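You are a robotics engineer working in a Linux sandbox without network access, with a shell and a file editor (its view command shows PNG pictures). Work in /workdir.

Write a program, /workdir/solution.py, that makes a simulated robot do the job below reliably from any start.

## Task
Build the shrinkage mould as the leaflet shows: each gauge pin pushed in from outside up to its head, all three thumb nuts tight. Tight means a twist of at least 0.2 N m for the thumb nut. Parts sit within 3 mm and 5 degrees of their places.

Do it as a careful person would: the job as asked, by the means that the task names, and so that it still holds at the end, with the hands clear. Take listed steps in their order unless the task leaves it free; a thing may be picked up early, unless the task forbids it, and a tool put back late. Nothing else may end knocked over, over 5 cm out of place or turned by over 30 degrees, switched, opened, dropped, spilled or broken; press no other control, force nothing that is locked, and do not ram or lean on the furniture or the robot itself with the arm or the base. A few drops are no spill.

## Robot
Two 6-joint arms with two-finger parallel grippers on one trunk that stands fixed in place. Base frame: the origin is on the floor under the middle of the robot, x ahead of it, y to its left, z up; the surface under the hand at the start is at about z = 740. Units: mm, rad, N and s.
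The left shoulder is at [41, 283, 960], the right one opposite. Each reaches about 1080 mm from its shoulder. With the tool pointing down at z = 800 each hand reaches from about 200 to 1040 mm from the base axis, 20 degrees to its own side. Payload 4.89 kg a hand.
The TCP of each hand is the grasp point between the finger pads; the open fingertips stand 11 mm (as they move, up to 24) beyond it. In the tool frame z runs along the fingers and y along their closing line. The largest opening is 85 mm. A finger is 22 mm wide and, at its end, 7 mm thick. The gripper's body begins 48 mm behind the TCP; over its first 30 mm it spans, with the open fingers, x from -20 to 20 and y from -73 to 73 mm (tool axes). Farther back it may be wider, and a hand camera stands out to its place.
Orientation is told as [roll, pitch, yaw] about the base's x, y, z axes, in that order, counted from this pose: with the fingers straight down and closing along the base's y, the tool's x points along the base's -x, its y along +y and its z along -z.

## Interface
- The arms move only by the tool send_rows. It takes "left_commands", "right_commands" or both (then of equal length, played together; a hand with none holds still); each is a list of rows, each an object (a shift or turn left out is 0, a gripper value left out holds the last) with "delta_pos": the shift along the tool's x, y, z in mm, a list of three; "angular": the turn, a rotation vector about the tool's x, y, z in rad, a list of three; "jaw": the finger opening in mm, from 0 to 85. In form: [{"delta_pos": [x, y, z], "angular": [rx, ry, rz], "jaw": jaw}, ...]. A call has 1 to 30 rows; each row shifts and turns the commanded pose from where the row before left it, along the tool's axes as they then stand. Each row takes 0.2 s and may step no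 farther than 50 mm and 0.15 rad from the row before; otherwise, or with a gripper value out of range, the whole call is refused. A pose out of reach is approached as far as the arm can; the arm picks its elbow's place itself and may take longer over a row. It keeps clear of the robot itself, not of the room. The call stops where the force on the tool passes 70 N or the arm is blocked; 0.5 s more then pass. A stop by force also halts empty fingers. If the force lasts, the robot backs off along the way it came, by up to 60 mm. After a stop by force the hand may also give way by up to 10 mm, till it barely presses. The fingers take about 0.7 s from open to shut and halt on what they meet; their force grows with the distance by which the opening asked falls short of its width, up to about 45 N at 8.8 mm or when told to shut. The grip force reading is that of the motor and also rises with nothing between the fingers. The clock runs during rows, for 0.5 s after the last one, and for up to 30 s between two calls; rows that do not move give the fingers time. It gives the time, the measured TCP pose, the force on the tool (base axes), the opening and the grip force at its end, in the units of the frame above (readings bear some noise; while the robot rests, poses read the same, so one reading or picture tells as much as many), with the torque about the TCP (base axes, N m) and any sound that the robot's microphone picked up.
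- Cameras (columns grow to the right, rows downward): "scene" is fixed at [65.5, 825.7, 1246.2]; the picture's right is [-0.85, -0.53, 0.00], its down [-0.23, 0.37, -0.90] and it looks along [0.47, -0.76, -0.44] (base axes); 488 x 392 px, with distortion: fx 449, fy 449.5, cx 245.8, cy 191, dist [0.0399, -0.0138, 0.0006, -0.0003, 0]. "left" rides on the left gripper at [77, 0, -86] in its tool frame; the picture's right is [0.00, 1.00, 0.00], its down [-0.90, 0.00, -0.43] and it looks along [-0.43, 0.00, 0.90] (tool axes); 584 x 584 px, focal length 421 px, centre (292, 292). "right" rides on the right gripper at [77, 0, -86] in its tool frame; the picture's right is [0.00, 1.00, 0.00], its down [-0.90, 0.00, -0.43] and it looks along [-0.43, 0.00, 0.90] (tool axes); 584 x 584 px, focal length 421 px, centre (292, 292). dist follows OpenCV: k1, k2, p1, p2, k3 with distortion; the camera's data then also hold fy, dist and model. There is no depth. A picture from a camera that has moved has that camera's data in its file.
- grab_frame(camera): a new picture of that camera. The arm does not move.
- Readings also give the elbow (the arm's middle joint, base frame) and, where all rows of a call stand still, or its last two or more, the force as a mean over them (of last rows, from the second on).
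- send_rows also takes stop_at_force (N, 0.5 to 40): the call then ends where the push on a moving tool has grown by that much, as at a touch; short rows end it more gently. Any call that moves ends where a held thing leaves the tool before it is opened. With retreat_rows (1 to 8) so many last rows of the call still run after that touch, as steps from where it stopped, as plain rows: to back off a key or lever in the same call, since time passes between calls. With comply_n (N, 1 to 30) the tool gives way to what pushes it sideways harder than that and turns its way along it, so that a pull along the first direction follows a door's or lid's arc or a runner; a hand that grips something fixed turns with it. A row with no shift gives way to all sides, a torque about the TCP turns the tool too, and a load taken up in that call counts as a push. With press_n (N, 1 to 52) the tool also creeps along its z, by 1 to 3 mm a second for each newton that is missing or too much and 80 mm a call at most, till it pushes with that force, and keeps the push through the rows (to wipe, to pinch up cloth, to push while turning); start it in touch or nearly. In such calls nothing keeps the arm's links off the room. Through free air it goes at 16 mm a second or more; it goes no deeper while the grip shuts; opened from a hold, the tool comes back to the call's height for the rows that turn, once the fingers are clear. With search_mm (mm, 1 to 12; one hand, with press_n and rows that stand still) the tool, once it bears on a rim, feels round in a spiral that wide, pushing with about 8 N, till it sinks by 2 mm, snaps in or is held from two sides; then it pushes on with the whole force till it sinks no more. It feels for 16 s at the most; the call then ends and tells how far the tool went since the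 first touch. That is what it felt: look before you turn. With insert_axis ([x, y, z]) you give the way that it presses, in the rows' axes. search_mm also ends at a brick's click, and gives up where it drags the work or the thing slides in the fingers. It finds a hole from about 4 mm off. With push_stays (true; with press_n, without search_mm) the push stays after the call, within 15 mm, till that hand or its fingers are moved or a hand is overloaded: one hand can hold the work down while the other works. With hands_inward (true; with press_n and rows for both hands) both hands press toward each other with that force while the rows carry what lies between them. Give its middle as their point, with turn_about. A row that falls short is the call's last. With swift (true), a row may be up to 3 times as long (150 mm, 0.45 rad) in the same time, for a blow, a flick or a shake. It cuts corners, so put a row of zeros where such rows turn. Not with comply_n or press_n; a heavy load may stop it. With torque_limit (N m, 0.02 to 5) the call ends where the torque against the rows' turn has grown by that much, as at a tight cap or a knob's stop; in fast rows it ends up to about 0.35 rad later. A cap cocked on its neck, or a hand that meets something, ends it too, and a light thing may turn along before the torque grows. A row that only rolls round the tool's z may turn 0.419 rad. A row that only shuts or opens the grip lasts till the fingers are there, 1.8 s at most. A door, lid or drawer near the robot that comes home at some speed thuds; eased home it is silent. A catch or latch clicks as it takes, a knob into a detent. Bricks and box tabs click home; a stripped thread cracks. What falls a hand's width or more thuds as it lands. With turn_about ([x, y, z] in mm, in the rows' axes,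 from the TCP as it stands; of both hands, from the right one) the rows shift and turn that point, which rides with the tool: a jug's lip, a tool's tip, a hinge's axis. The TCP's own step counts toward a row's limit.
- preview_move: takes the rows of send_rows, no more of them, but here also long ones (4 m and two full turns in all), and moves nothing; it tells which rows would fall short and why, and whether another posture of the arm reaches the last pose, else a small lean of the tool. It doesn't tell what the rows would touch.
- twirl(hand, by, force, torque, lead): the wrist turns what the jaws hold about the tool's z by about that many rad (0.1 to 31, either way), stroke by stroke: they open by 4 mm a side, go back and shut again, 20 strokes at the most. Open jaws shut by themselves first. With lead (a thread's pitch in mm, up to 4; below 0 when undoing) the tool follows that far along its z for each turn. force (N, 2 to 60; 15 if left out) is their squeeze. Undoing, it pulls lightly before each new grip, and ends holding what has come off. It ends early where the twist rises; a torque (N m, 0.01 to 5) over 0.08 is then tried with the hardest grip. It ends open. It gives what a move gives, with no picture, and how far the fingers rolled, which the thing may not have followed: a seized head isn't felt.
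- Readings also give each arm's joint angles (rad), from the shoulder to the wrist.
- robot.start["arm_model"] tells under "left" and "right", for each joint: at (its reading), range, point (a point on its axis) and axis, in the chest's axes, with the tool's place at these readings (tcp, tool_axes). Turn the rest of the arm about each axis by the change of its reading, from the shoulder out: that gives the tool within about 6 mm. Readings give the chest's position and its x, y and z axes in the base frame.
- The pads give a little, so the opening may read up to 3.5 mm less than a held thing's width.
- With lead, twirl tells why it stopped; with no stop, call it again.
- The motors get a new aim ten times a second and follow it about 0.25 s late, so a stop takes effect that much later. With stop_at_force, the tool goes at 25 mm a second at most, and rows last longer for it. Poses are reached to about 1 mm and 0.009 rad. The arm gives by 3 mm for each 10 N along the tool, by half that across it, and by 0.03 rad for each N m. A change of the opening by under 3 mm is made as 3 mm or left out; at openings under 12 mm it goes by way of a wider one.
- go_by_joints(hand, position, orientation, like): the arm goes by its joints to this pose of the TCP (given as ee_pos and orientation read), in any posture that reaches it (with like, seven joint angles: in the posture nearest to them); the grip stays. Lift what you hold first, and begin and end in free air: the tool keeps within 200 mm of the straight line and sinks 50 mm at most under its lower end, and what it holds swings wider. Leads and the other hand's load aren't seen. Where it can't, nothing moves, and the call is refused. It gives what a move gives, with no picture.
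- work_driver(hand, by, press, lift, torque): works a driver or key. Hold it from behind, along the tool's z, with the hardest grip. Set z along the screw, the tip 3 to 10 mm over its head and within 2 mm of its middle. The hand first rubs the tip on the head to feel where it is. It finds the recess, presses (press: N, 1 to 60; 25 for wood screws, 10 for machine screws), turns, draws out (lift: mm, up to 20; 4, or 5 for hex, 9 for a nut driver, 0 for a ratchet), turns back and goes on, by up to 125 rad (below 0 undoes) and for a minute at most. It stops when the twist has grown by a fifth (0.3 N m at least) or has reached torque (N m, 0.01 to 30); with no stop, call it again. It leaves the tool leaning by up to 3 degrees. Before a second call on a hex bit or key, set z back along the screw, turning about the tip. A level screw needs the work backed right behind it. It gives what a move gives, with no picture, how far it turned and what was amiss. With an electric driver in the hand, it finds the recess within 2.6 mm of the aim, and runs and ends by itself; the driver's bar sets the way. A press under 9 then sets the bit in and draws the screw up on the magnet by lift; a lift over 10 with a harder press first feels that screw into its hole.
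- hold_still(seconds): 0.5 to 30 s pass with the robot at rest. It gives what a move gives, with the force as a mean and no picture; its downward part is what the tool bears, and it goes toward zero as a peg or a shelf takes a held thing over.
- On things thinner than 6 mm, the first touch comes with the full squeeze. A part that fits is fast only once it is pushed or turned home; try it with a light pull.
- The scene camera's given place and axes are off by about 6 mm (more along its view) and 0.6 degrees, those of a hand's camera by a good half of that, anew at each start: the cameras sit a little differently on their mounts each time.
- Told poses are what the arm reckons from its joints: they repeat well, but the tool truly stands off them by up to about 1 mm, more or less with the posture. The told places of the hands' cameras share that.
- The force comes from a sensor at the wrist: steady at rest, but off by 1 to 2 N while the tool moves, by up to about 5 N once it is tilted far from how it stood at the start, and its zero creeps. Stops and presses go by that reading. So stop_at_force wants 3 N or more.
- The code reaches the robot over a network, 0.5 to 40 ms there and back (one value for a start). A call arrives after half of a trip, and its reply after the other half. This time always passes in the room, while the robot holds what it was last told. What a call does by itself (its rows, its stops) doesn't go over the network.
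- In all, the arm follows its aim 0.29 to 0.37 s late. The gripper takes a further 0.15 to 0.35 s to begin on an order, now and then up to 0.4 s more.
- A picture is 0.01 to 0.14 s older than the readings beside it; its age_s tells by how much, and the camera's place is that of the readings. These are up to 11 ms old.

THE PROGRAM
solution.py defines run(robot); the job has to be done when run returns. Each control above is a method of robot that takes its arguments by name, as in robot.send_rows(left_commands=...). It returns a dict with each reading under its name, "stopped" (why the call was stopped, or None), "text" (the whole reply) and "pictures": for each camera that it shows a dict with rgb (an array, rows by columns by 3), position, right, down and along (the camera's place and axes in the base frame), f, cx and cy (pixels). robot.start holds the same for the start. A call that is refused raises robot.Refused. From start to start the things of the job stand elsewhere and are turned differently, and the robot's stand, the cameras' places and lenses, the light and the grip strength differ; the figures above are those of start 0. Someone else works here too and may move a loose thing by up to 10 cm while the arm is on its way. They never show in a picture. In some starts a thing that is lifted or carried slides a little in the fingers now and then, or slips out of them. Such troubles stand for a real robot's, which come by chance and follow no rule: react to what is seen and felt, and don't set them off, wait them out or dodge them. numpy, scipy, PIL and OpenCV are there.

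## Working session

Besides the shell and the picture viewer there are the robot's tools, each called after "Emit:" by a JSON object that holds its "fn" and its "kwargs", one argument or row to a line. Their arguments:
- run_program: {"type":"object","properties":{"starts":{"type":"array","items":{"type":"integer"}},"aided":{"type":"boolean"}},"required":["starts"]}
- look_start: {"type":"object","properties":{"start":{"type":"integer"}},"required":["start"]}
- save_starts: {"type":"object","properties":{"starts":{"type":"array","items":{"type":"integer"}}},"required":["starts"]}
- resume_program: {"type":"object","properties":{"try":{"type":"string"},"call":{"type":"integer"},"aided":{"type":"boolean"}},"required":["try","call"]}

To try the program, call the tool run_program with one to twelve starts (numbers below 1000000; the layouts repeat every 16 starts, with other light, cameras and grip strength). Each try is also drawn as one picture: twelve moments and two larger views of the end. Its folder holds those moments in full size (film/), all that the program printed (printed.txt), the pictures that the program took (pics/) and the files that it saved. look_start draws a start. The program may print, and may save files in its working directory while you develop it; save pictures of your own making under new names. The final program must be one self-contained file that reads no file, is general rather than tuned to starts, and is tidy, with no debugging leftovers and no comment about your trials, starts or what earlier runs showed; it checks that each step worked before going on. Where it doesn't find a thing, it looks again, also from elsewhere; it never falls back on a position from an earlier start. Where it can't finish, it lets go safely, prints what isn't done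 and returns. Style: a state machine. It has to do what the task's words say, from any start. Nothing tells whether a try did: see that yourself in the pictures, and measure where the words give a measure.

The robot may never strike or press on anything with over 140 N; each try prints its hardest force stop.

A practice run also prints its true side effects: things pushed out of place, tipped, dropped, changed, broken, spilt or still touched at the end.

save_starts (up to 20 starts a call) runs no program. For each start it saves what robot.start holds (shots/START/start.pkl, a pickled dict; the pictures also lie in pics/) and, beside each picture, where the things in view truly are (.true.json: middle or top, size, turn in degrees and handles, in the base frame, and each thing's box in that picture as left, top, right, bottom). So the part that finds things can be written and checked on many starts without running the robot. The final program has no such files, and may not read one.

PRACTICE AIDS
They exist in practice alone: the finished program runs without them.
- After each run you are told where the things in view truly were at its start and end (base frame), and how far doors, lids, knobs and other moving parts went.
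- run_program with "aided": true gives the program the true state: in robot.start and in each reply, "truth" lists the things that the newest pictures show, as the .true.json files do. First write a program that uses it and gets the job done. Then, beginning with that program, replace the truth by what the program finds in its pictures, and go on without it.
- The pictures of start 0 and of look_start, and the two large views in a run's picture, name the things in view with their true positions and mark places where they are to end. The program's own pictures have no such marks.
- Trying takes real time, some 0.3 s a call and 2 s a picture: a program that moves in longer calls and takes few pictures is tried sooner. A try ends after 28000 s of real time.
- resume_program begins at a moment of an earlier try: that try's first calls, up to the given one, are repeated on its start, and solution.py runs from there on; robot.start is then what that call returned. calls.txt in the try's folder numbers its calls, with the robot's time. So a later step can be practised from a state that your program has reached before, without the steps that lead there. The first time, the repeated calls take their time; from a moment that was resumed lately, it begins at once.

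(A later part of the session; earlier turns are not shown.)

```bash
cd /workdir; cat dev/stress.py; cat dev/log.sh; cat dev/build.sh; cat dev/dbg.py
```

```text
DBG['drop']=dict(wall=.4,block=.3,pin=.3,nut=.35,frame=.7)
#!/bin/bash
# log.sh RUNDIR [from-pattern] [width]: condensed log
grep -v "call {'stop_at.*changed by as much\|^\[\(choose\|inspect\|pick\|carry\|seat\|check\|start_pin\|push_home\)\|state at clock\|^   \(wall\|block\|base\|nut\|tray\|rack\|leaflet\|frame\|pin\) " $1/log.txt | awk -v p="${2:-MOVE}" '$0~p{f=1} f' | uniq | cut -c1-${3:-210} | sed 's/^   -> \(d[0-9]*\)_.*/@\1/' | awk '/^@/{t=$0;next} {print (t?t:"") $0; t=""}'
#!/bin/bash
# build.sh [extra files]: src + dev/dbg.py -> solution.py and dev/sol.py;  build.sh final: strips #DBG lines
cd /workdir
if [ "$1" = final ]; then cat src/*.py | grep -v '#DBG$' > solution.py; else cat src/*.py dev/dbg.py > dev/sol.py; cat dev/sol.py "$@" > solution.py; fi
python3 -c "import ast;ast.parse(open('/workdir/solution.py').read())"


import time
np.set_printoptions(precision=2,suppress=True,linewidth=200)
DBG={'n':0}
import builtins
def dbg(*a):
    if 'bench' not in DBG: builtins.print(*a); return
    with open('log.txt','a') as f: builtins.print(*a,file=f)
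def print(*a):
    dbg(*a)
    if 'bench' in DBG: builtins.print(str(a[0])[:70])
def dbg_state(job):
    import pickle
    b=job.bench
    pickle.dump(dict(base=b.base,fitted=b.fitted,loose=[(t.kind,t.T) for t in b.loose],fixtures=[(t.kind,t.T) for t in b.fixtures],spots=b.spots,
        hands=[(h.camera.mount,h.camera.offset,h.camera.gains,h.bias) for h in job.hands],busy=job.hands.index(job.busy)),open('state_%04d.pkl'%job.busy.clock,'wb'))
    dbg('   state at clock %.1f'%job.busy.clock)
def dbg_restore(job,blob):
    import pickle,base64
    d=pickle.loads(base64.b64decode(blob)); b=job.bench
    b.base,b.fitted,b.spots=d['base'],d['fitted'],d['spots']; b.loose=[Thing(*t) for t in d['loose']]; b.fixtures=[Thing(*t) for t in d['fixtures']]
    for h,(m,o,g,bias) in zip(job.hands,d['hands']):
        h.camera.mount,h.camera.offset,h.camera.gains,h.bias=m,o,g,bias; h.aim=h.pose=shifted(h.pose,bias)
    job.busy=job.hands[d['busy']]
def extra_text(t): return ' / '.join(l for l in t.split('\n') if not l.startswith(('left_','right_','chest','clock')))[:400]
def dbg_things(b):
    for t in b.things(): dbg('  ',t.kind,'%.2f'%t.score,t.place,'yaw %.0f rise %.1f'%(heading(t.T),math.degrees(math.asin(np.clip(t.T[2,0],-1,1)))))
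def dbg_move(m):
    tool=m.thing.T@inverse(m.grip.held); t2=m.goal.T@inverse(m.grip.held)
    dbg('   MOVE %s %s at'%(m.hand.side,m.thing.kind),np.round(m.thing.place),'->',m.goal.slot or np.round(m.goal.T[:3,3]),'cost %.1f grip %.1f open %.0f'%(m.cost,m.grip.cost,m.grip.opening),'held',np.round(m.grip.held[:3,3],1),'lean %.0f/%.0f'%(angle_between(tool[:3,2],-UP),angle_between(t2[:3,2],-UP)),'cpu %.0f'%time.process_time())
def dbg_draw(name,views,items,whole=0):
    ims=[]; DBG['n']+=1
    import pickle
    plain=lambda t:('bench',t.base,t.fitted,[plain(x) for x in t.loose],[plain(x) for x in t.fixtures],t.spots) if isinstance(t,Bench) else (t.kind,t.T)
    pickle.dump(([dict(png=cv2.imencode('.png',v.rgb)[1],told=v.told,mount=v.camera.mount,gains=v.camera.gains,f=v.f,centre=v.centre,jaw=v.jaw) for v in views],[plain(t) for t in items],plain(DBG['bench'])),open('d%03d_%s.pkl'%(DBG['n'],name),'wb'))
    for v in views:
        if whole: sc=1.5; M=np.array([[sc,0,.25],[0,sc,.25]]); size=876
        else:
            t=items[0]; uv=v.project(t.place); r=np.linalg.norm(t.shape.skin,axis=1).max()*1.1+12
            size=600; sc=size/(2*r*v.f/np.linalg.norm(t.place-v.eye)); M=np.array([[sc,0,size/2-uv[0]*sc],[0,sc,size/2-uv[1]*sc]])
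        im=cv2.warpAffine(v.rgb[:,:,::-1].copy(),M,(size,size),flags=cv2.INTER_CUBIC)
        for k,t in enumerate(items):
            shape,T=(t.mould_shape(),t.base) if isinstance(t,Bench) else (t.shape,t.T)
            p=carry(T,shape.outline(carry(inverse(T),v.eye))[0]); p=p[~v.fingers.hide(v.eye,p,0.3,0.995)]
            for u in v.project(p)*sc+M[:,2]:
                if abs(u).max()<1e4: cv2.circle(im,(int(u[0]*16),int(u[1]*16)),15,(0,0,255) if k==0 else (0,255,0),-1,cv2.LINE_AA,4)
        ims.append(im)
    if len(ims)==4: ims=[np.vstack(ims[:2]),np.vstack(ims[2:])]
    f='d%03d_%s.jpg'%(DBG['n'],name); cv2.imwrite(f,np.hstack(ims),[1,88]); dbg('   ->',f)
def dbg_rows(hand,rows,options):
    """stress test: opens the fingers at a random row of a carry"""
    p=DBG.get('drop')
    if not p or hand.load is None or options: return rows
    dice=DBG.setdefault('dice',np.random.default_rng(int(hand.pose[0,3]*1000)))
    if DBG.pop('lift',0):
        k=hand.load.kind; n=DBG.setdefault('dropped',collections.Counter())
        DBG['at']=None
        if dice.random()<p[k] and n[k]<2: DBG['at']=(dice.random(),dice.random()<0.2)
        lift=True
    else: lift=False
    if DBG.get('at') and len(rows)>4 and (DBG['at'][1] or not lift):
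        i=int(DBG['at'][0]*(len(rows)-2)); rows=[dict(r) for r in rows[:min(i+4,len(rows))]]+[{}]*2
        rows=rows[:30]; rows[i]['jaw']=min(hand.width+14,85.); DBG['at']=None; DBG['dropped'][hand.load.kind]+=1
        dbg('   FORCED DROP',hand.load.kind,i,lift)
        hand.note(hand.robot.send_rows(**{hand.side+'_commands':rows})); hand.aim=hand.pose
        return [{'jaw':0.0},{}]
    return rows
```

```bash
cd /workdir; cat src/80_job.py | head -270
```

```text
# --------------------------------------------------------------------------- the job

SURVEY_LEVEL = 1045.0
SURVEY = ((470, 340, 10), (470, 110, 10), (640, 200, 8), (780, 25, 0), (830, 150, 0), (850, 330, 0), (850, 520, 0),
          (670, 540, 8), (450, 540, 10))
LOOKOUTS = ((0, 25, 0), (0, 15, 25), (0, 15, -25), (40, -10, 0), (70, 25, 0), (-40, -10, 0), (-70, 25, 0),
            (0, -5, 0), (0, -25, 0), (60, -25, 0), (-60, -25, 0), (0, -15, 20), (0, -15, -20))
PARKING = (400, 660, 1060)
MOST_SETBACKS, MOST_REVIEWS, MOST_TURNS, MOST_SECONDS, SEARCH_REACH = 20, 4, 15, 9000, 210
MOST_SECONDS = 3600  #DBG


def aimed_at(place, distance, yaw, pitch, roll):
    """The tool's pose that has a place in the clear upper middle of its camera's picture."""
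    T = tool_pose((0, 0, 0), yaw, pitch, roll)
    return shifted(T, place - carry(T @ CAMERA_IN_TOOL, (0, -0.13 * distance, distance)))


class Job:
    """The state machine. Each state is a method that does one step, checks it, and gives the next state."""

    def __init__(self, robot):
        self.hands = [Hand(robot, side) for side in ("left", "right")]
        self.failures = (Trouble, robot.Refused, ArithmeticError, LookupError, ValueError)
        self.bench, self.move, self.busy, self.parked = Bench(), None, self.hands[0], set()
        self.setbacks, self.reviews, self.trouble_spot = 0, 0, None

    def run(self):
        state = self.survey
        DBG['bench'] = self.bench  #DBG
        if 'resume' in DBG: dbg_restore(self, DBG['resume']); state = self.choose  #DBG
        while state:
            dbg(f"[{state.__name__}]")  #DBG
            try:
                state = state()
            except self.failures as trouble:
                print(f"{state.__name__}: {trouble}")
                if not isinstance(trouble, Trouble): import traceback; dbg('CRASH', traceback.format_exc())  #DBG
                dbg('TROUBLE', self.busy.side, self.busy.pose[:3, 3], self.busy.width, self.busy.clock)  #DBG
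                self.setbacks += 1
                if self.trouble_spot is None:
                    self.trouble_spot = np.r_[self.busy.pose[:2, 3], BENCH]
                state = self.recover
            if state and (self.setbacks >= MOST_SETBACKS or self.busy.clock > MOST_SECONDS):
                state = self.finish

    # ----- moving and looking

    def park(self, hand):
        poses = Planner(self.bench).route(hand, tool_pose(PARKING * hand.arm.flip), OPEN)
        if poses is None:
            raise Trouble(f"the {hand.side} hand has no clear way out")
        hand.move(poses, jaw=OPEN)
        self.parked.add(hand)

    def other(self, hand):
        return self.hands[hand is self.hands[0]]

    def travel(self, hand, T, jaw=None):
        """Takes a hand to a pose over the top of everything, with the other hand out of the way."""
        if self.other(hand) not in self.parked and self.other(hand).load is None:
            self.park(self.other(hand))
        self.busy = hand
        self.parked.discard(hand)
        poses = Planner(self.bench).route(hand, T, jaw)
        if poses is None:
            raise Trouble(f"the {hand.side} hand has no clear way")
        hand.move(poses, jaw=jaw)

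    def hover(self, hand, T):
        return lifted(T, np.vstack([hand.outline(), gripper_skin(20)]), self.bench.ceiling())

    def views_of(self, hand, place, count, distances):
        """Views of a place from several sides. Each setback starts them from another side."""
        views, planner, first = [], Planner(self.bench), 2 * (self.setbacks // 2) % len(LOOKOUTS)
        for angles in LOOKOUTS[first:] + LOOKOUTS[:first]:
            for T in (aimed_at(place, distance, *angles) for distance in distances):
                if len(views) < count and planner.gap(hand, T, hand.outline(OPEN), 25) >= 25 and planner.route(hand, T):
                    self.travel(hand, T, OPEN)
                    views.append(hand.look())
                    break
        return views

    def look_twice(self, hand, hover):
        """A view from beside a hovering pose, and one from that pose itself."""
        planner, views = Planner(self.bench), []
        beside = [shifted(hover, about(UP, heading(hover)) @ (x, y, 10)) for x in (-35, 20) for y in (-65, 65)]
        beside = sorted(beside[:2], key=lambda T: apart(T, hand.aim)) + beside[2:]
        clear = (T for T in beside if planner.gap(hand, T, hand.outline(OPEN), 9) >= 9 and planner.route(hand, T))
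        for T in (next(clear, shifted(hover, 25 * UP)), hover):
            self.travel(hand, T, OPEN)
            views.append(hand.look())
        return views

    def nearest_hand(self, place):
        return self.busy if abs(place[1]) < 150 else self.hands[0 if place[1] > 0 else 1]

    # ----- getting to know the bench

    def survey(self):
        """Looks over the whole bench."""
        pictures, new = {hand: [] for hand in self.hands}, self.bench.spots is None
        offset = 25.0 * (self.setbacks % 3) * np.array([-1, 1, -1])
        for hand in self.hands:
            for x, y, pitch in SURVEY:
                T = tool_pose((offset + (x, y, SURVEY_LEVEL)) * hand.arm.flip, 0, pitch)
                if Planner(self.bench).route(hand, T):
                    self.travel(hand, T, OPEN)
                    pictures[hand].append(hand.picture())
        if new:
            self.get_bearings(pictures)
        views = [View(picture, hand.camera, OPEN) for hand in self.hands for picture in pictures[hand]]
        if new:
            self.bench.fixtures = find_leaflet(views) or self.bench.fixtures
            self.bench.find_upright_parts(views, BENCH_AREA)
            self.bench.find_fixtures(views)
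            self.bench.find_fallen_parts(views, BENCH_AREA)
        else:
            self.bench.take_stock(views, BENCH_AREA)
        dbg_things(self.bench)  #DBG
        return self.choose

    def get_bearings(self, pictures):
        """Finds the base, and learns from its dowels how each camera sits and how the arms differ."""
        views, found = {}, []
        for hand in self.hands:
            hand.camera.balance([picture["rgb"] for picture in pictures[hand]])
            views[hand] = [View(picture, hand.camera, OPEN) for picture in pictures[hand]]
        everything = sum(views.values(), [])
        base, self.bench.fixtures = find_dowel_pattern(everything), find_leaflet(everything)
        if base is None or not self.bench.fixtures:
            raise Trouble("the base or the leaflet is not to be seen")
        for hand in reversed(self.hands):
            close = self.views_of(hand, base[:3, 3], 6, (260, 320, 380))
            seen = calibrate(hand.camera, views[hand] + close, base)
            if seen is None:
                raise Trouble(f"the {hand.side} camera could not be calibrated")
            found.append(stud_side(close, seen))
            dbg(hand.side, len(close), found[-1][:3, 3], heading(found[-1]), hand.camera.mount[:3, 3])  #DBG
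        if turned(*found) > 3 or apart(*found) > 8:
            raise Trouble("the cameras don't agree about the base")
        self.bench.base = pose(np.r_[np.mean([T[:2, 3] for T in found], axis=0), BENCH], found[0][:3, :3])
        for hand, T in zip(reversed(self.hands), found):
            hand.allow_for(self.bench.base[:3, 3] - T[:3, 3])

    # ----- taking a part

    def choose(self):
        """Picks the next part in the leaflet's order, strays on the base first."""
        kind, self.trouble_spot = self.bench.next_kind(), None
        dbg_state(self)  #DBG
        if kind is None:
            return self.review
        things = self.bench.loose_of(kind)
        strays = [thing for thing in things if self.bench.lies_on_base(thing)]
        self.move = plan_move(self.bench, self.hands, strays)
        if self.move is None or self.move.grip.style == PUSH:
            self.move = plan_room(self.bench, self.hands, strays) or self.move
        self.move = self.move or plan_move(self.bench, self.hands, things)
        if self.move is None:
            self.trouble_spot = self.bench.base[:3, 3]
            if things:
                self.trouble_spot = self.bench.forget(things[self.setbacks % len(things)])
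            raise Trouble(f"no {kind} can be taken")
        dbg_move(self.move)  #DBG
        return self.inspect

    def inspect(self):
        """Looks closely at the chosen part, and plans the move anew from where it truly is."""
        _, hand, thing, grip, goal = self.move
        views = self.look_twice(hand, self.hover(hand, thing.T @ inverse(grip.held)))
        blockers = bodies_of(self.bench.things(thing))
        seen = seen_again(thing, views, blockers, (7, 5, 3, 2, 2))
        dbg_draw('inspect', views, [seen or thing])  #DBG
        if seen is None or refit(seen, views[-1:], blockers, (2,)).score < 0.7 * seen.score:
            self.trouble_spot = self.bench.forget(thing)
            raise Trouble(f"the {thing.kind} is not where it was")
        dbg('   seen %.2f' % seen.score, seen.place - thing.place, 'yaw %.2f rise %.1f z %.1f' % (heading(seen.T) - heading(thing.T), math.degrees(math.asin(np.clip(seen.T[2, 0], -1, 1))), seen.place[2] - BENCH))  #DBG
        thing.T = self.bench.likeliest_pose(seen, thing)
        same = Planner(self.bench, thing).into_slot([hand], thing, np.inf) if goal.slot else None
        self.move = same or plan_move(self.bench, self.hands, [thing])
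        if self.move is None:
            raise Trouble(f"the {thing.kind} can't be taken")
        dbg_move(self.move)  #DBG
        if self.move.hand is not hand:
            self.setbacks += 1
            return self.inspect
        return self.push if self.move.grip.style == PUSH else self.pick

    def reach_down(self):
        """Brings the fingers round or beside the chosen part, feeling their way over the last stretch."""
        _, hand, thing, grip, _ = self.move
        tool = thing.T @ inverse(grip.held)
        before = shifted(tool, 45 * way_in(tool))
        self.bench.failed.append(tool)
        self.travel(hand, self.hover(hand, before), grip.opening)
        hand.move([before])
        if not hand.feel(shifted(tool, 5 * way_in(tool)), 6, 5):
            hand.feel(tool, 5, 2.5)
        if apart(hand.aim, tool) > 2:
            hand.move([before], 15)
            raise Trouble(f"the fingers met something on their way to the {thing.kind}")

    def pick(self):
        _, hand, thing, grip, goal = self.move
        self.reach_down()
        hand.take(thing, grip)
        self.bench.forget(thing)
        if thing.kind in ROUND and grip.style != ROUGH:
            view = hand.look()
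            offset, plainness = brass_offset(hand.load, view)
            dbg('   taken %.1f %.2f' % (offset, plainness)); dbg_draw('taken', [view], [Thing(thing.kind, view.tool @ hand.load.T)])  #DBG
            if abs(offset) > 3.5 or plainness < (0.15 if grip.style == SOUND else 0.03):
                hand.release(RELEASE_SLACK)
                raise Trouble(f"the {thing.kind} is not between the fingers as it should be")
            hand.load.T = shifted(hand.load.T, offset * X_AXIS)
        self.bench.failed.pop()
        if goal.slot and self.bench.started_slot(thing):
            return self.tighten
        DBG['lift'] = 1  #DBG
        hand.move([shifted(hand.aim, 3 * UP), shifted(hand.aim, 10 * UP), self.hover(hand, hand.aim)], 15)
        return self.carry

    def push(self):
        """Pushes a pin home, or a part that can't be taken aside, with the shut fingers."""
        _, hand, thing, grip, goal = self.move
        self.reach_down()
        start, way = hand.aim, goal.T[:3, 0] if goal.slot else unit(goal.T[:3, 3] - thing.place)
        hand.feel(shifted(start, way * (apart(thing.T, goal.T) + PUSH_GAP + 3)), 12, 2 if goal.slot else 5)
        dbg('   pushed %.1f of %.1f' % (apart(start, hand.aim), apart(thing.T, goal.T)), hand.force)  #DBG
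        self.bench.forget(thing)
        self.trouble_spot = thing.place + (hand.aim - start)[:3, 3]
        hand.move([shifted(hand.aim, -PUSH_GAP * way)])
        self.let_go(hand)
        self.setbacks += 1
        return self.check if goal.slot else self.search

    # ----- bringing it to its place

    def carry(self):
        """Brings the held part over its goal, and sees how it sits in the fingers and where the mould is."""
        _, hand, thing, grip, goal = self.move
        self.travel(hand, self.hover(hand, entry_of(thing.kind, goal) @ inverse(hand.load.T)))
        if grip.style == ROUGH:
            return self.put_down
        view = self.look_at_load()
        if goal.in_air:
            return self.hand_over
        if not goal.slot:
            return self.put_down
        in_base = inverse(self.bench.base) @ goal.T
        if not self.bench.place_base([view], [Thing(thing.kind, view.tool @ hand.load.T)]):
            raise Trouble("the mould is not where it was")
        goal = goal._replace(T=self.bench.base @ in_base)
        self.move = self.move._replace(goal=goal)
        if thing.kind not in ROUND and Planner(self.bench).putting(hand, thing, grip._replace(held=hand.load.T), goal) is None:
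            raise Trouble(f"the {thing.kind} can't be set in as it now sits in the fingers")
        return {"pin": self.start_pin, "nut": self.start_nut}.get(thing.kind, self.seat)

    def look_at_load(self):
        """Sees how the held part sits in the fingers. A pin or nut that has slid is not brought to its slot."""
        _, hand, thing, _, goal = self.move
        view = hand.look()
        if thing.kind in ROUND:
            offset, plainness = brass_offset(hand.load, view)
            dbg('   brass %.1f %.2f' % (offset, plainness))  #DBG
            unsure = abs(offset) > 1.1 or plainness < 0.15
        else:
```

```bash
cd /workdir; cat src/80_job.py | tail -n +271
```

```text
            hand.load = seen_in_hand(hand.load, view, bodies_of(self.bench.mould()))
            unsure = hand.load.score < 0.3
        dbg_draw('carry', [view], [Thing(hand.load.kind, view.tool @ hand.load.T), self.bench], 1)  #DBG
        if unsure and goal.slot:
            raise Trouble(f"the {thing.kind} has slid in the fingers")
        return view

    def tool_at(self, T):
        return T @ inverse(self.move.hand.load.T)

    def short_of_goal(self):
        """How far the held part still has to go: a pin along itself, anything else downward."""
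        _, hand, thing, _, goal = self.move
        rest = (goal.T - hand.pose @ hand.load.T)[:3, 3]
        dbg('   rest', rest, hand.force)  #DBG
        return rest @ (goal.T[:3, 0] if thing.kind == "pin" and goal.slot else -UP)

    def is_home(self):
        """Whether the held part is all the way in. If it seems not, it may just have slid in the fingers."""
        if self.move.thing.kind == "pin":
            return self.short_of_goal() < 1.8
        if self.short_of_goal() > 2.2:
            self.look_at_load()
        return self.short_of_goal() < 2.5

    def lower(self, free, force, beyond=2.5):
        """Brings the held part down to its goal, feeling its way over the last part."""
        hand, tool = self.move.hand, self.tool_at(self.move.goal.T)
        hand.move([self.hover(hand, tool), shifted(tool, (free + 6) * UP)], 25)
        hand.feel(shifted(tool, -beyond * UP), force, 2)

    def let_go(self, hand):
        hand.release(RELEASE_SLACK)
        hand.move([shifted(hand.aim, 8 * UP), self.hover(hand, shifted(hand.aim, 8 * UP))], 25)

    def put_down(self):
        _, hand, thing, grip, goal = self.move
        self.lower(8 if grip.style == SOUND else 36, 4, 15 if grip.style == ROUGH else 2.5)
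        self.short_of_goal()  #DBG
        if grip.style == ROUGH:
            self.trouble_spot = goal.T[:3, 3]
        else:
            self.bench.loose.append(Thing(thing.kind, goal.T))
        self.let_go(hand)
        self.setbacks += 1
        return self.choose if self.trouble_spot is None else self.search

    def hand_over(self):
        """The other hand takes the held wall across its thickness, so that it can stand it up."""
        giver, planner = self.move.hand, Planner(self.bench)
        hand = self.other(giver)
        grip, wall = planner.taking_over(hand, giver), Thing("wall", giver.pose @ giver.load.T)
        before = pose((0, 0, -75))
        self.travel(hand, wall.T @ inverse(grip.held) @ before, grip.opening)
        view = hand.look()
        fingers = Bodies([solid.placed(giver.pose) for solid in finger_solids(40) + HAND_SOLIDS])
        T, score = fit_edges([view], wall.shape, wall.T, (1, 1, 1, 1, 1, 1), (5, 3, 2), blockers=fingers)
        dbg('   handed %.2f' % score, (T - wall.T)[:3, 3], turned(T, wall.T)); dbg_draw('over', [view], [Thing('wall', T)], 1)  #DBG
        tool = T @ inverse(grip.held)
        if score < 0.3:
            raise Trouble("the wall is not seen in the other hand")
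        try:
            hand.move([tool @ before, tool @ pose((0, 0, -35))], 15)
            if hand.feel(tool, 5, 5):
                raise Trouble("the fingers met the wall")
            hand.take(Thing("wall", T), grip)
        except Trouble:
            hand.move([tool @ before], 15)
            raise
        giver.release(20)
        giver.move([giver.aim @ before], 15)
        self.park(giver)
        self.move = planner.onward(self.hands, hand, grip, slots=True)
        if self.move is None:
            raise Trouble("there is no place for the wall")
        dbg_move(self.move)  #DBG
        return self.carry

    def seat(self):
        """Sets a wall or a block on its dowels, or the frame on its studs."""
        _, hand, thing, _, _ = self.move
        self.lower(ENTRY[thing.kind], 12)
        if not self.is_home():
            hand.press(15, search_mm=3)
            if not self.is_home():
                raise Trouble(f"the {thing.kind} does not go down")
        self.let_go(hand)
        return self.check

    def start_pin(self):
        """Brings the held pin down in front of its hole."""
        _, hand, _, _, goal = self.move
        tool = self.tool_at(entry_of("pin", goal))
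        hand.move([self.hover(hand, tool), shifted(tool, 25 * UP)], 25)
        if hand.feel(tool, 6, 5):
            raise Trouble("something is in the way of the pin")
        self.look_at_load()
        return self.push_home

    def push_home(self):
        _, hand, _, _, goal = self.move
        way = goal.T[:3, 0]
        hand.feel(shifted(hand.aim, way * (self.short_of_goal() + 3)), 12, 2)
        if not self.is_home():
            hand.press(14, search_mm=3, insert_axis=(way @ hand.aim[:3, :3]).tolist())
            if not self.is_home():
                hand.move([shifted(hand.aim, -way * max(ENTRY["pin"] + 6 - self.short_of_goal(), 0))], 5)
                raise Trouble("the pin does not go in")
        self.let_go(hand)
        return self.check

    def start_nut(self):
        """Sets the held nut on its stud."""
        self.lower(ENTRY["nut"], 4)
        if not 2 < self.short_of_goal() < ENTRY["nut"] + 6:
            raise Trouble("the nut does not sit on its stud")
        return self.tighten

    def thread(self, T, step):
        """The poses in which the hand can follow the nut's thread from T on, in steps of so many degrees."""
        hand, stud, planner = self.move.hand, self.move.goal.T[:3, 3], Planner(self.bench)
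        points, angles = gripper_skin(round(NUT_WIDTH + RELEASE_SLACK + 4)), step * np.arange(1, 2 * MOST_ROWS)
        poses = (pose(stud + UP * NUT_PITCH * a / 360, about(UP, a)) @ pose(-stud) @ T for a in angles)
        return [T, *itertools.takewhile(lambda P: hand.arm.reaches(P) and planner.gap(hand, P, points, 1) > 0, poses)]

    def tighten(self):
        """Runs the nut down stroke by stroke until it bears, then draws it tight with the hardest grip.
        Where the fingers slip short of the twist asked, the next proof is tried. Each asks for more than is needed."""
        hand, proofs, turns = self.move.hand, list(NUT_PROOFS), 0.0
        rise = BENCH + FRAME_TOP + 3.0 - carry(hand.aim, gripper_skin(round(NUT_WIDTH)))[:, 2].min()
        arc = self.thread(self.thread(shifted(hand.aim, rise * UP), 8)[-1], -8)
        hand.load, stroke = None, self.thread(hand.aim, -8)
        while turns < MOST_TURNS and proofs:
            turns += max(8 * len(stroke), 60) / 360
            if hand.turn_nut(stroke, NUT_WIDTH - 5, NUT_BEARS):
                step, twist = proofs.pop(0)
                self.wind_back(arc)
                if hand.turn_nut(self.thread(arc[0], -step)[:120 // step], 0, twist):
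                    dbg('   tight after %.1f turns, clock %.0f' % (turns, hand.clock))  #DBG
                    self.let_go(hand)
                    return self.check
            else:
                proofs = list(NUT_PROOFS)
            stroke = self.wind_back(arc)
        raise Trouble("the nut does not get tight")

    def wind_back(self, arc):
        """Takes the open fingers back round the nut to the start of an arc. Gives that arc."""
        hand = self.move.hand
        hand.move(arc[int(np.argmin([turned(T, hand.aim) for T in arc]))::-1])
        if apart(hand.aim, arc[0]) > 1.2:
            hand.move(arc[:1])
        return arc

    def seen_at(self, slot, views):
        """The part in a slot, or nearly in. Where these views don't show it right in, further ones are taken."""
        T = self.bench.slot_pose(slot)
        seen = self.bench.seen_at_slot(slot, views)
        if not self.bench.is_right_in(seen, slot):
            views = self.views_of(self.nearest_hand(T[:3, 3]), T[:3, 3], 3, (220, 280, 340))
            seen = self.bench.seen_at_slot(slot, views)
        return seen

    def check(self):
        """Sees whether the part that was just let go sits in its slot."""
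        _, hand, thing, _, goal = self.move
        if hand.width < 10:
            hand.set_jaw(OPEN)
        view = hand.look()
        dbg('   clock %.0f' % hand.clock); dbg_draw('check', [view], [Thing(thing.kind, goal.T)])  #DBG
        if not self.bench.is_right_in(self.seen_at(goal.slot, [view]), goal.slot):
            self.trouble_spot = goal.T[:3, 3]
            raise Trouble(f"the {thing.kind} is not seen in its place")
        self.bench.fit(goal.slot)
        self.setbacks, self.bench.failed = 0, []
        return self.choose

    # ----- after a trouble

    def recover(self):
        """Gets the hands clear. A part that is still held is put down, to be taken afresh."""
        for hand in self.hands:
            hand.confirm_load()
        hand = self.other(self.busy) if self.other(self.busy).load else self.busy
        if hand.load is None:
            self.let_go(hand)
            return self.survey if self.bench.spots is None else self.search
        hand.move([self.hover(hand, shifted(hand.aim, UP))], 15)
        move = Planner(self.bench).onward(self.hands, hand, self.move.grip, slots=False)
        if move is None:
            hand.set_down_here()
            return self.recover
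        self.move = move
        dbg_move(self.move)  #DBG
        return self.carry

    def search(self):
        """Looks round the place of a trouble, and over the whole bench if a part is still missing."""
        spot = np.r_[self.trouble_spot[:2], BENCH + 10]
        views = self.views_of(self.nearest_hand(spot), spot, 4, (330, 280, 400))
        area = (spot[:2, None] + (-SEARCH_REACH, SEARCH_REACH)).ravel()
        self.bench.take_stock(views, area)
        dbg_draw('search', views, self.bench.things(), 1)  #DBG
        return self.survey if self.bench.missing_kinds() else self.choose

    # ----- the end

    def review(self):
        """Looks at all pins and nuts once more. One that is out of its place is taken up again."""
        self.reviews, views = self.reviews + 1, []
        for place in carry(self.bench.base, [(x, 0, WALL_TOP) for x in (-105, 105)]):
            views += self.views_of(self.nearest_hand(place), place, 4, (240, 300, 360))
        self.bench.place_base(views)
        dbg_draw('review', views[::2], [self.bench], 1)  #DBG
        for slot in [slot for slot in self.bench.fitted if slot[0] in ROUND]:
            T = self.bench.slot_pose(slot)
            seen = self.seen_at(slot, facing(views, T))
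            if seen is None:
                del self.bench.fitted[slot]
                self.trouble_spot = T[:3, 3]
            elif -carry(inverse(T), seen.place)[0] > (1.2 if slot[0] == "pin" and self.reviews == 1 else PLAY[slot[0]]):
                self.bench.unfit(slot, seen.T)
        if self.bench.next_kind() is None or self.reviews >= MOST_REVIEWS:
            return self.finish
        return self.choose if self.trouble_spot is None else self.search

    def finish(self):
        """Lets go of what is held, takes the hands clear, and tells what isn't done."""
        for hand in self.hands:
            try:
                if hand.load:
                    hand.set_down_here()
                    self.let_go(hand)
                self.park(hand)
            except self.failures as trouble:
                print(f"finish: {trouble}")
        undone = [f"{len(self.bench.free_slots(kind))} x {kind}" for kind in SLOTS if self.bench.free_slots(kind)]
        print("Not done: " + ", ".join(undone) if undone else "The mould is built.")
        dbg('clock %.0f cpu %.0f' % (self.busy.clock, time.process_time()))  #DBG
        return None


def run(robot):
    Job(robot).run()
```

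```bash
cd /workdir; cat src/55_bench.py
```

```text
# --------------------------------------------------------------------------- what is on the bench

BENCH_SOLID = box((100, 1400), (-1000, 1000), (BENCH - 60, BENCH))
LEAST_SCORE = {"wall": 0.48, "block": 0.48, "pin": 0.35, "nut": 0.42, "frame": 0.35}
PLAY = {"wall": 2.5, "block": 2.5, "pin": 2.3, "nut": 3.2, "frame": 2.5}


def dip_of(thing):
    """How far a thing would reach down into the bench."""
    return BENCH - carry(thing.T, thing.shape.skin)[:, 2].min()


def seen_again(thing, views, blockers, reaches=(5, 3, 2, 2)):
    """The thing as these views show it, or None if it isn't about where it was."""
    seen = with_holes_placed(refit(thing, views, blockers, reaches), views)
    if seen.kind == "pin" and 0.1 < seen.score < 0.62:
        old = seen  #DBG
        axes = directions(heading(seen.T) + np.arange(0, 360, 15), (-18, 0))
        fits = [refit(Thing("pin", axis_pose(thing.place, axis)), views, blockers, reaches) for axis in axes]
        seen = max([seen] + fits, key=lambda fit: fit.score + 0.04 * (fit is seen) - 0.02 * dip_of(fit).clip(0))
        if seen is not old: dbg('   afresh %.2f %.2f' % (old.score, seen.score), (seen.T - old.T)[:3, 3], angle_between(old.T[:3, 0], seen.T[:3, 0]))  #DBG
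    holeless = seen.kind in BOXES and abs(seen.T[2, 2]) > 0.9 and holes_show(views, seen, unseen=1.0) < 0.08
    if seen.score < LEAST_SCORE[seen.kind] or holeless: dbg('   not seen again', seen.kind, seen.place, '%.2f' % seen.score, holeless)  #DBG
    return None if seen.score < LEAST_SCORE[seen.kind] or holeless else seen


def seen_in_hand(load, view, blockers):
    """A held wall, block or frame, in the tool's frame, as a view shows it. It may have slid or turned since it was taken."""
    def fit(x, z, pitch):
        start = view.tool @ nudged(load.T, np.array([x, 0, z, 0, pitch, 0]), np.eye(3))
        freedom = (1, 0.3, 1, 0.3, 1.5, 0.3)
        T, score = fit_edges([view], load.shape, start, freedom, (4, 3, 2, 2), view.tool[:3, :3], blockers)
        return Thing(load.kind, inverse(view.tool) @ T, score)

    def merit(seen):
        return seen.score - 0.004 * (apart(seen.T, load.T) + turned(seen.T, load.T) / 2)

    down = -view.tool[2, [0, 2]]
    best = max((fit(*(slide * down), 0) for slide in (0, 2, 4, 6.5, 9, 12)), key=merit)
    if best.score < 0.5:
        starts = itertools.product(range(-9, 10, 3), range(-3, 13, 3), (-16, -8, 0, 8, 16))
        best = max([best] + [fit(*start) for start in starts], key=merit)
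    dbg('   in hand %.2f' % best.score, (best.T - load.T)[:3, 3], np.degrees(turn_of(best.T[:3, :3] @ load.T[:3, :3].T)))  #DBG
    moved = apart(best.T, load.T) > 1.2 or turned(best.T, load.T) > 2.5
    return best if moved else Thing(load.kind, load.T, best.score)


def brass_offset(load, view):
    """How far along the tool's x a held round part's brass shows from where it is thought to be, and how plainly."""
    T, way = view.tool @ load.T, view.tool[:3, 0]
    p, t, inner, look = load.shape.outline(carry(inverse(T), view.eye))
    p, t, inner = carry(T, p), t @ T[:3, :3].T, carry(T, inner)
    out = across(view, p, t)
    out *= np.sign((out * (p - inner)).sum(1, keepdims=True))
    shown = (look == LOOKS.index("brass")) & ~view.fingers.hide(view.eye, p, 0.3, 0.995)
    weights = shown[:, None] * np.maximum((out @ way)[:, None] * (1, -1), 0) ** 2
    shifts = np.arange(-9, 9.01, 0.1)
    within, without = (sample(view.brass, view.project(p + shifts[:, None, None] * way + e * out)) for e in (-0.6, 0.6))
    at_both_ends = np.clip(within - without, -0.4, 0.4) @ weights / (weights.sum(0) + 1e-9)
    best = at_both_ends.sum(1).argmax()
    return shifts[best], at_both_ends[best].min()


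def levelled(T):
    """The pose, turned by the least that makes its most upright axis quite upright."""
    index = np.abs(T[2, :3]).argmax()
    return pose(T[:3, 3], swing(T[:3, index], UP * np.sign(T[2, index])) @ T[:3, :3])


def settled(thing, under):
    """The thing, made level where it surely is so, and lifted where it dips into the bench."""
    T = thing.T
    if thing.kind == "pin" and abs(T[2, 0]) < 0.16:
        for level in BENCH + np.array([7.5, 15.5, PLATE + 7.5]):
            flat = level_pose(*thing.place[:2], level, heading(T))
            if abs(level - thing.place[2]) < 2.5 and -0.9 < under.clearance(carry(flat, thing.shape.skin), 2) < 1:
                return Thing("pin", flat, thing.score)
    if is_upright_round(thing) and tilt_of(T) < 9 or thing.kind == "block" and tilt_of(T) < 2.5:
        T = levelled(T)
    dip = dip_of(Thing(thing.kind, T))
    rise = dip if T is not thing.T and dip > -2.5 else max(dip - 0.5, 0)
    return Thing(thing.kind, shifted(T, rise * UP), thing.score)


class Bench:
    """The base with the parts fitted to it, the loose parts, and the things that only stand in the way."""

    def __init__(self):
        self.base, self.fitted, self.loose, self.fixtures = None, {}, [], []
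        self.spots, self.failed = None, []  # places to put things down; poses of the tool that did not work

    def mould(self):
        return [Thing("base", self.base)] + [Thing(kind, self.base @ T) for (kind, _), T in self.fitted.items()]

    def things(self, without=None):
        mould = self.mould() if self.base is not None else []
        return mould + [thing for thing in self.loose if thing is not without] + self.fixtures

    def bodies(self, without=None):
        return Bodies([BENCH_SOLID] + [s for thing in self.things(without) for s in thing.solids()])

    def ceiling(self):
        """The level above which only the leaflet is in the way."""
        tops = [carry(t.T, t.shape.skin)[:, 2].max() for t in self.things() if t.kind != "leaflet"]
        return max(tops + [BENCH + STUD_TOP]) + 14

    def mould_shape(self):
        solids, holes = list(SHAPES["base"].solids), []
        for (kind, _), T in self.fitted.items():
            solids += [s.placed(T) for s in SHAPES[kind].solids]
            holes += [(carry(T, middle), T[:3, :3] @ normal, radius) for middle, normal, radius in SHAPES[kind].holes]
        return Shape(solids, holes, 5.0)

    def free_slots(self, kind):
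        return [(kind, index) for index in range(len(SLOTS[kind])) if (kind, index) not in self.fitted]

    def next_kind(self):
        return next((kind for kind in SLOTS if self.free_slots(kind)), None)

    def slot_pose(self, slot):
        return self.base @ SLOTS[slot[0]][slot[1]]

    def fit(self, slot):
        self.fitted[slot] = SLOTS[slot[0]][slot[1]]

    def unfit(self, slot, T):
        """Counts a fitted part as loose again, in this pose."""
        del self.fitted[slot]
        part = Thing(slot[0], T)
        part.T = self.likeliest_pose(part)
        self.loose.append(part)
        return part

    def forget(self, thing):
        """Takes a loose part off the list. Gives the place where it was."""
        self.loose.remove(thing)
        return thing.place

    def loose_of(self, kind):
        return [thing for thing in self.loose if thing.kind == kind]

    def missing_kinds(self):
        return [kind for kind in SLOTS if len(self.loose_of(kind)) < len(self.free_slots(kind))]

    def lies_on_base(self, thing):
        return bool((np.abs(carry(inverse(self.base) @ thing.T, thing.shape.skin)[:, :2]) < (125, 130)).all(1).any())

    def started_slot(self, thing):
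        """The slot that a pin already sticks in, or that a nut already sits on. Nothing else could hold it there."""
        for slot in self.free_slots(thing.kind) if thing.kind in ROUND else ():
            x, y, z = carry(inverse(self.slot_pose(slot)), thing.place)
            if -ENTRY[thing.kind] < x < 6 and math.hypot(y, z) < 6:
                return slot
        return None

    def likeliest_pose(self, thing, without=None):
        """A thing's pose, set right by what it sticks in or lies on."""
        slot = self.started_slot(thing)
        if slot is None:
            return settled(thing, self.bodies(without)).T
        T = self.slot_pose(slot)
        return T @ pose((min(carry(inverse(T), thing.place)[0], 0), 0, 0))

    def seen_at_slot(self, slot, views):
        """The part that the views show in a slot, or nearly in. None if they show none."""
        kind, T = slot[0], self.slot_pose(slot)
        blockers = bodies_of([thing for thing in self.things() if thing.kind != kind or apart(thing.T, T) > 1])
        freedom = {"nut": (3, 0.7, 0.7, 0, 0, 0), "pin": (2, 0.5, 0.2, 0, 0, 0)}.get(kind, (0.3, 0.3, 0.05, 0, 0, 0.1))
        shape, way = (HEADS[kind], -T[:3, 0]) if kind in ROUND else (SHAPES[kind], UP)
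        fits = [fit_edges(views, shape, shifted(T, out * way), freedom, (3, 2, 2), T[:3, :3], blockers)
                for out in (0, 3.5, 7, 10, 14)]
        seen, score = max(fits, key=lambda fit: fit[1] - 0.005 * apart(fit[0], T))
        dbg('   filled?', slot, '%.2f' % score, (inverse(T) @ seen)[:3, 3], np.array([f[1] for f in fits]))  #DBG
        return Thing(kind, seen, score) if score > 0.48 else None

    def is_right_in(self, seen, slot):
        return seen is not None and apart(seen.T, self.slot_pose(slot)) < PLAY[seen.kind]

    def find_fixtures(self, views):
        """Finds the rack and the trays, and notes spots that surely are on the bench as they lie between things."""
        for kind in ("rack", "tray"):
            self.fixtures += find_plates(kind, views, [t for t in self.things() if t.kind in ("base", "frame", "rack")])
        self.loose = [settled(part, self.bodies(part)) for part in self.loose]
        corners = np.vstack([carry(t.T, t.shape.skin[::5])[:, :2] for t in self.things()])
        hull = cv2.convexHull(corners.astype(np.float32))
        grid = itertools.product(range(*BENCH_AREA[:2], 25), range(*BENCH_AREA[2:], 25))
        self.spots = np.array([(x, y, BENCH) for x, y in grid if cv2.pointPolygonTest(hull, (x, y), True) > 30])

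    def is_phantom(self, part, views):
        """Whether a newly found part would fill the room of a known thing, or is only known brass seen amiss."""
        points = carry(part.T, part.shape.skin)
        if self.bodies().clearance((points.mean(0) if part.kind == "frame" else part.place)[None], 9) < 2:
            return True
        if self.loose and bodies_of(self.loose).clearance(points, 9) < -3.5:
            return True
        brass = bodies_of([thing for thing in self.things() if thing.kind in ROUND and part.kind in ROUND])
        hidden = [brass.hide(view.eye, part.place[None], until=9.0)[0] for view in views if brass]
        return sum(hidden) >= 0.5 * len(views)

    def admit(self, parts, views, area):
        """Takes in newly found parts. One that is right in a slot counts as fitted, but for a nut: it may be slack."""
        for part in sorted(parts, key=lambda thing: -thing.score):
            near = facing(views, part.T)
            if inside(area, part.place) and not self.is_phantom(part, near):
                slots = [slot for slot in self.free_slots(part.kind) if apart(self.slot_pose(slot), part.T) < 7]
                dbg('   found', part.kind, '%.2f' % part.score, part.place, part.T[2, :3], 'yaw %.0f' % heading(part.T), slots)  #DBG
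                if slots and part.kind != "nut" and self.is_right_in(self.seen_at_slot(slots[0], near), slots[0]):
                    self.fit(slots[0])
                else:
                    self.loose.append(Thing(part.kind, self.likeliest_pose(part), part.score))

    def find_upright_parts(self, views, area):
        """Looks for the parts that are missing or next in turn, as they commonly stand or lie."""
        kinds, blockers = self.missing_kinds() + [self.next_kind()], bodies_of(self.things())
        if "frame" in kinds:
            self.admit(find_frame(views, area), views, area)
        if set(ROUND) & set(kinds):
            self.admit([part for part in find_brass(views, area, blockers) if part.kind in kinds], views, area)
        for kind in BOXES:
            if kind in kinds:
                self.admit(find_standing(kind, views, area, blockers), views, area)

    def find_parts_in_slots(self, views, area):
        kind = self.next_kind()
        for slot in self.free_slots(kind) if kind else ():
            seen = kind in self.missing_kinds() and self.seen_at_slot(slot, facing(views, self.slot_pose(slot)))
            self.admit([seen] if seen else [], views, area)

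    def find_fallen_parts(self, views, area):
        for kind in BOXES:
            if kind in self.missing_kinds():
                self.admit(find_fallen(kind, views, area, self.things()), views, area)

    def place_base(self, views, others=(), freedom=(1, 1, 0.1, 0, 0, 0.3)):
        """Corrects the base's pose by these views. Tells whether they bear it out."""
        blockers = bodies_of(self.loose + list(others))
        base, score = fit_edges(views, self.mould_shape(), self.base, freedom, (4, 3, 2), blockers=blockers)
        dbg('   mould %.2f' % score, base[:3, 3] - self.base[:3, 3], '%.2f' % (heading(base) - heading(self.base)))  #DBG
        if score > 0.35:
            self.base = base
        return score > 0.35

    def take_stock(self, views, area):
        """Brings what is known of an area up to date with these views of it."""
        for thing in [t for t in self.loose if inside(area, t.place)]:
            near = facing(views, thing.T)
            if len(near) > 1:
                seen = seen_again(thing, near, bodies_of(self.things(thing)))
                if seen is None or apart(seen.T, thing.T) > 2 or turned(seen.T, thing.T) > 5:
                    self.loose.remove(thing)
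                    self.admit([seen] if seen else [], views, area)
        self.find_upright_parts(views, area)
        self.find_parts_in_slots(views, area)
        self.find_fallen_parts(views, area)
```

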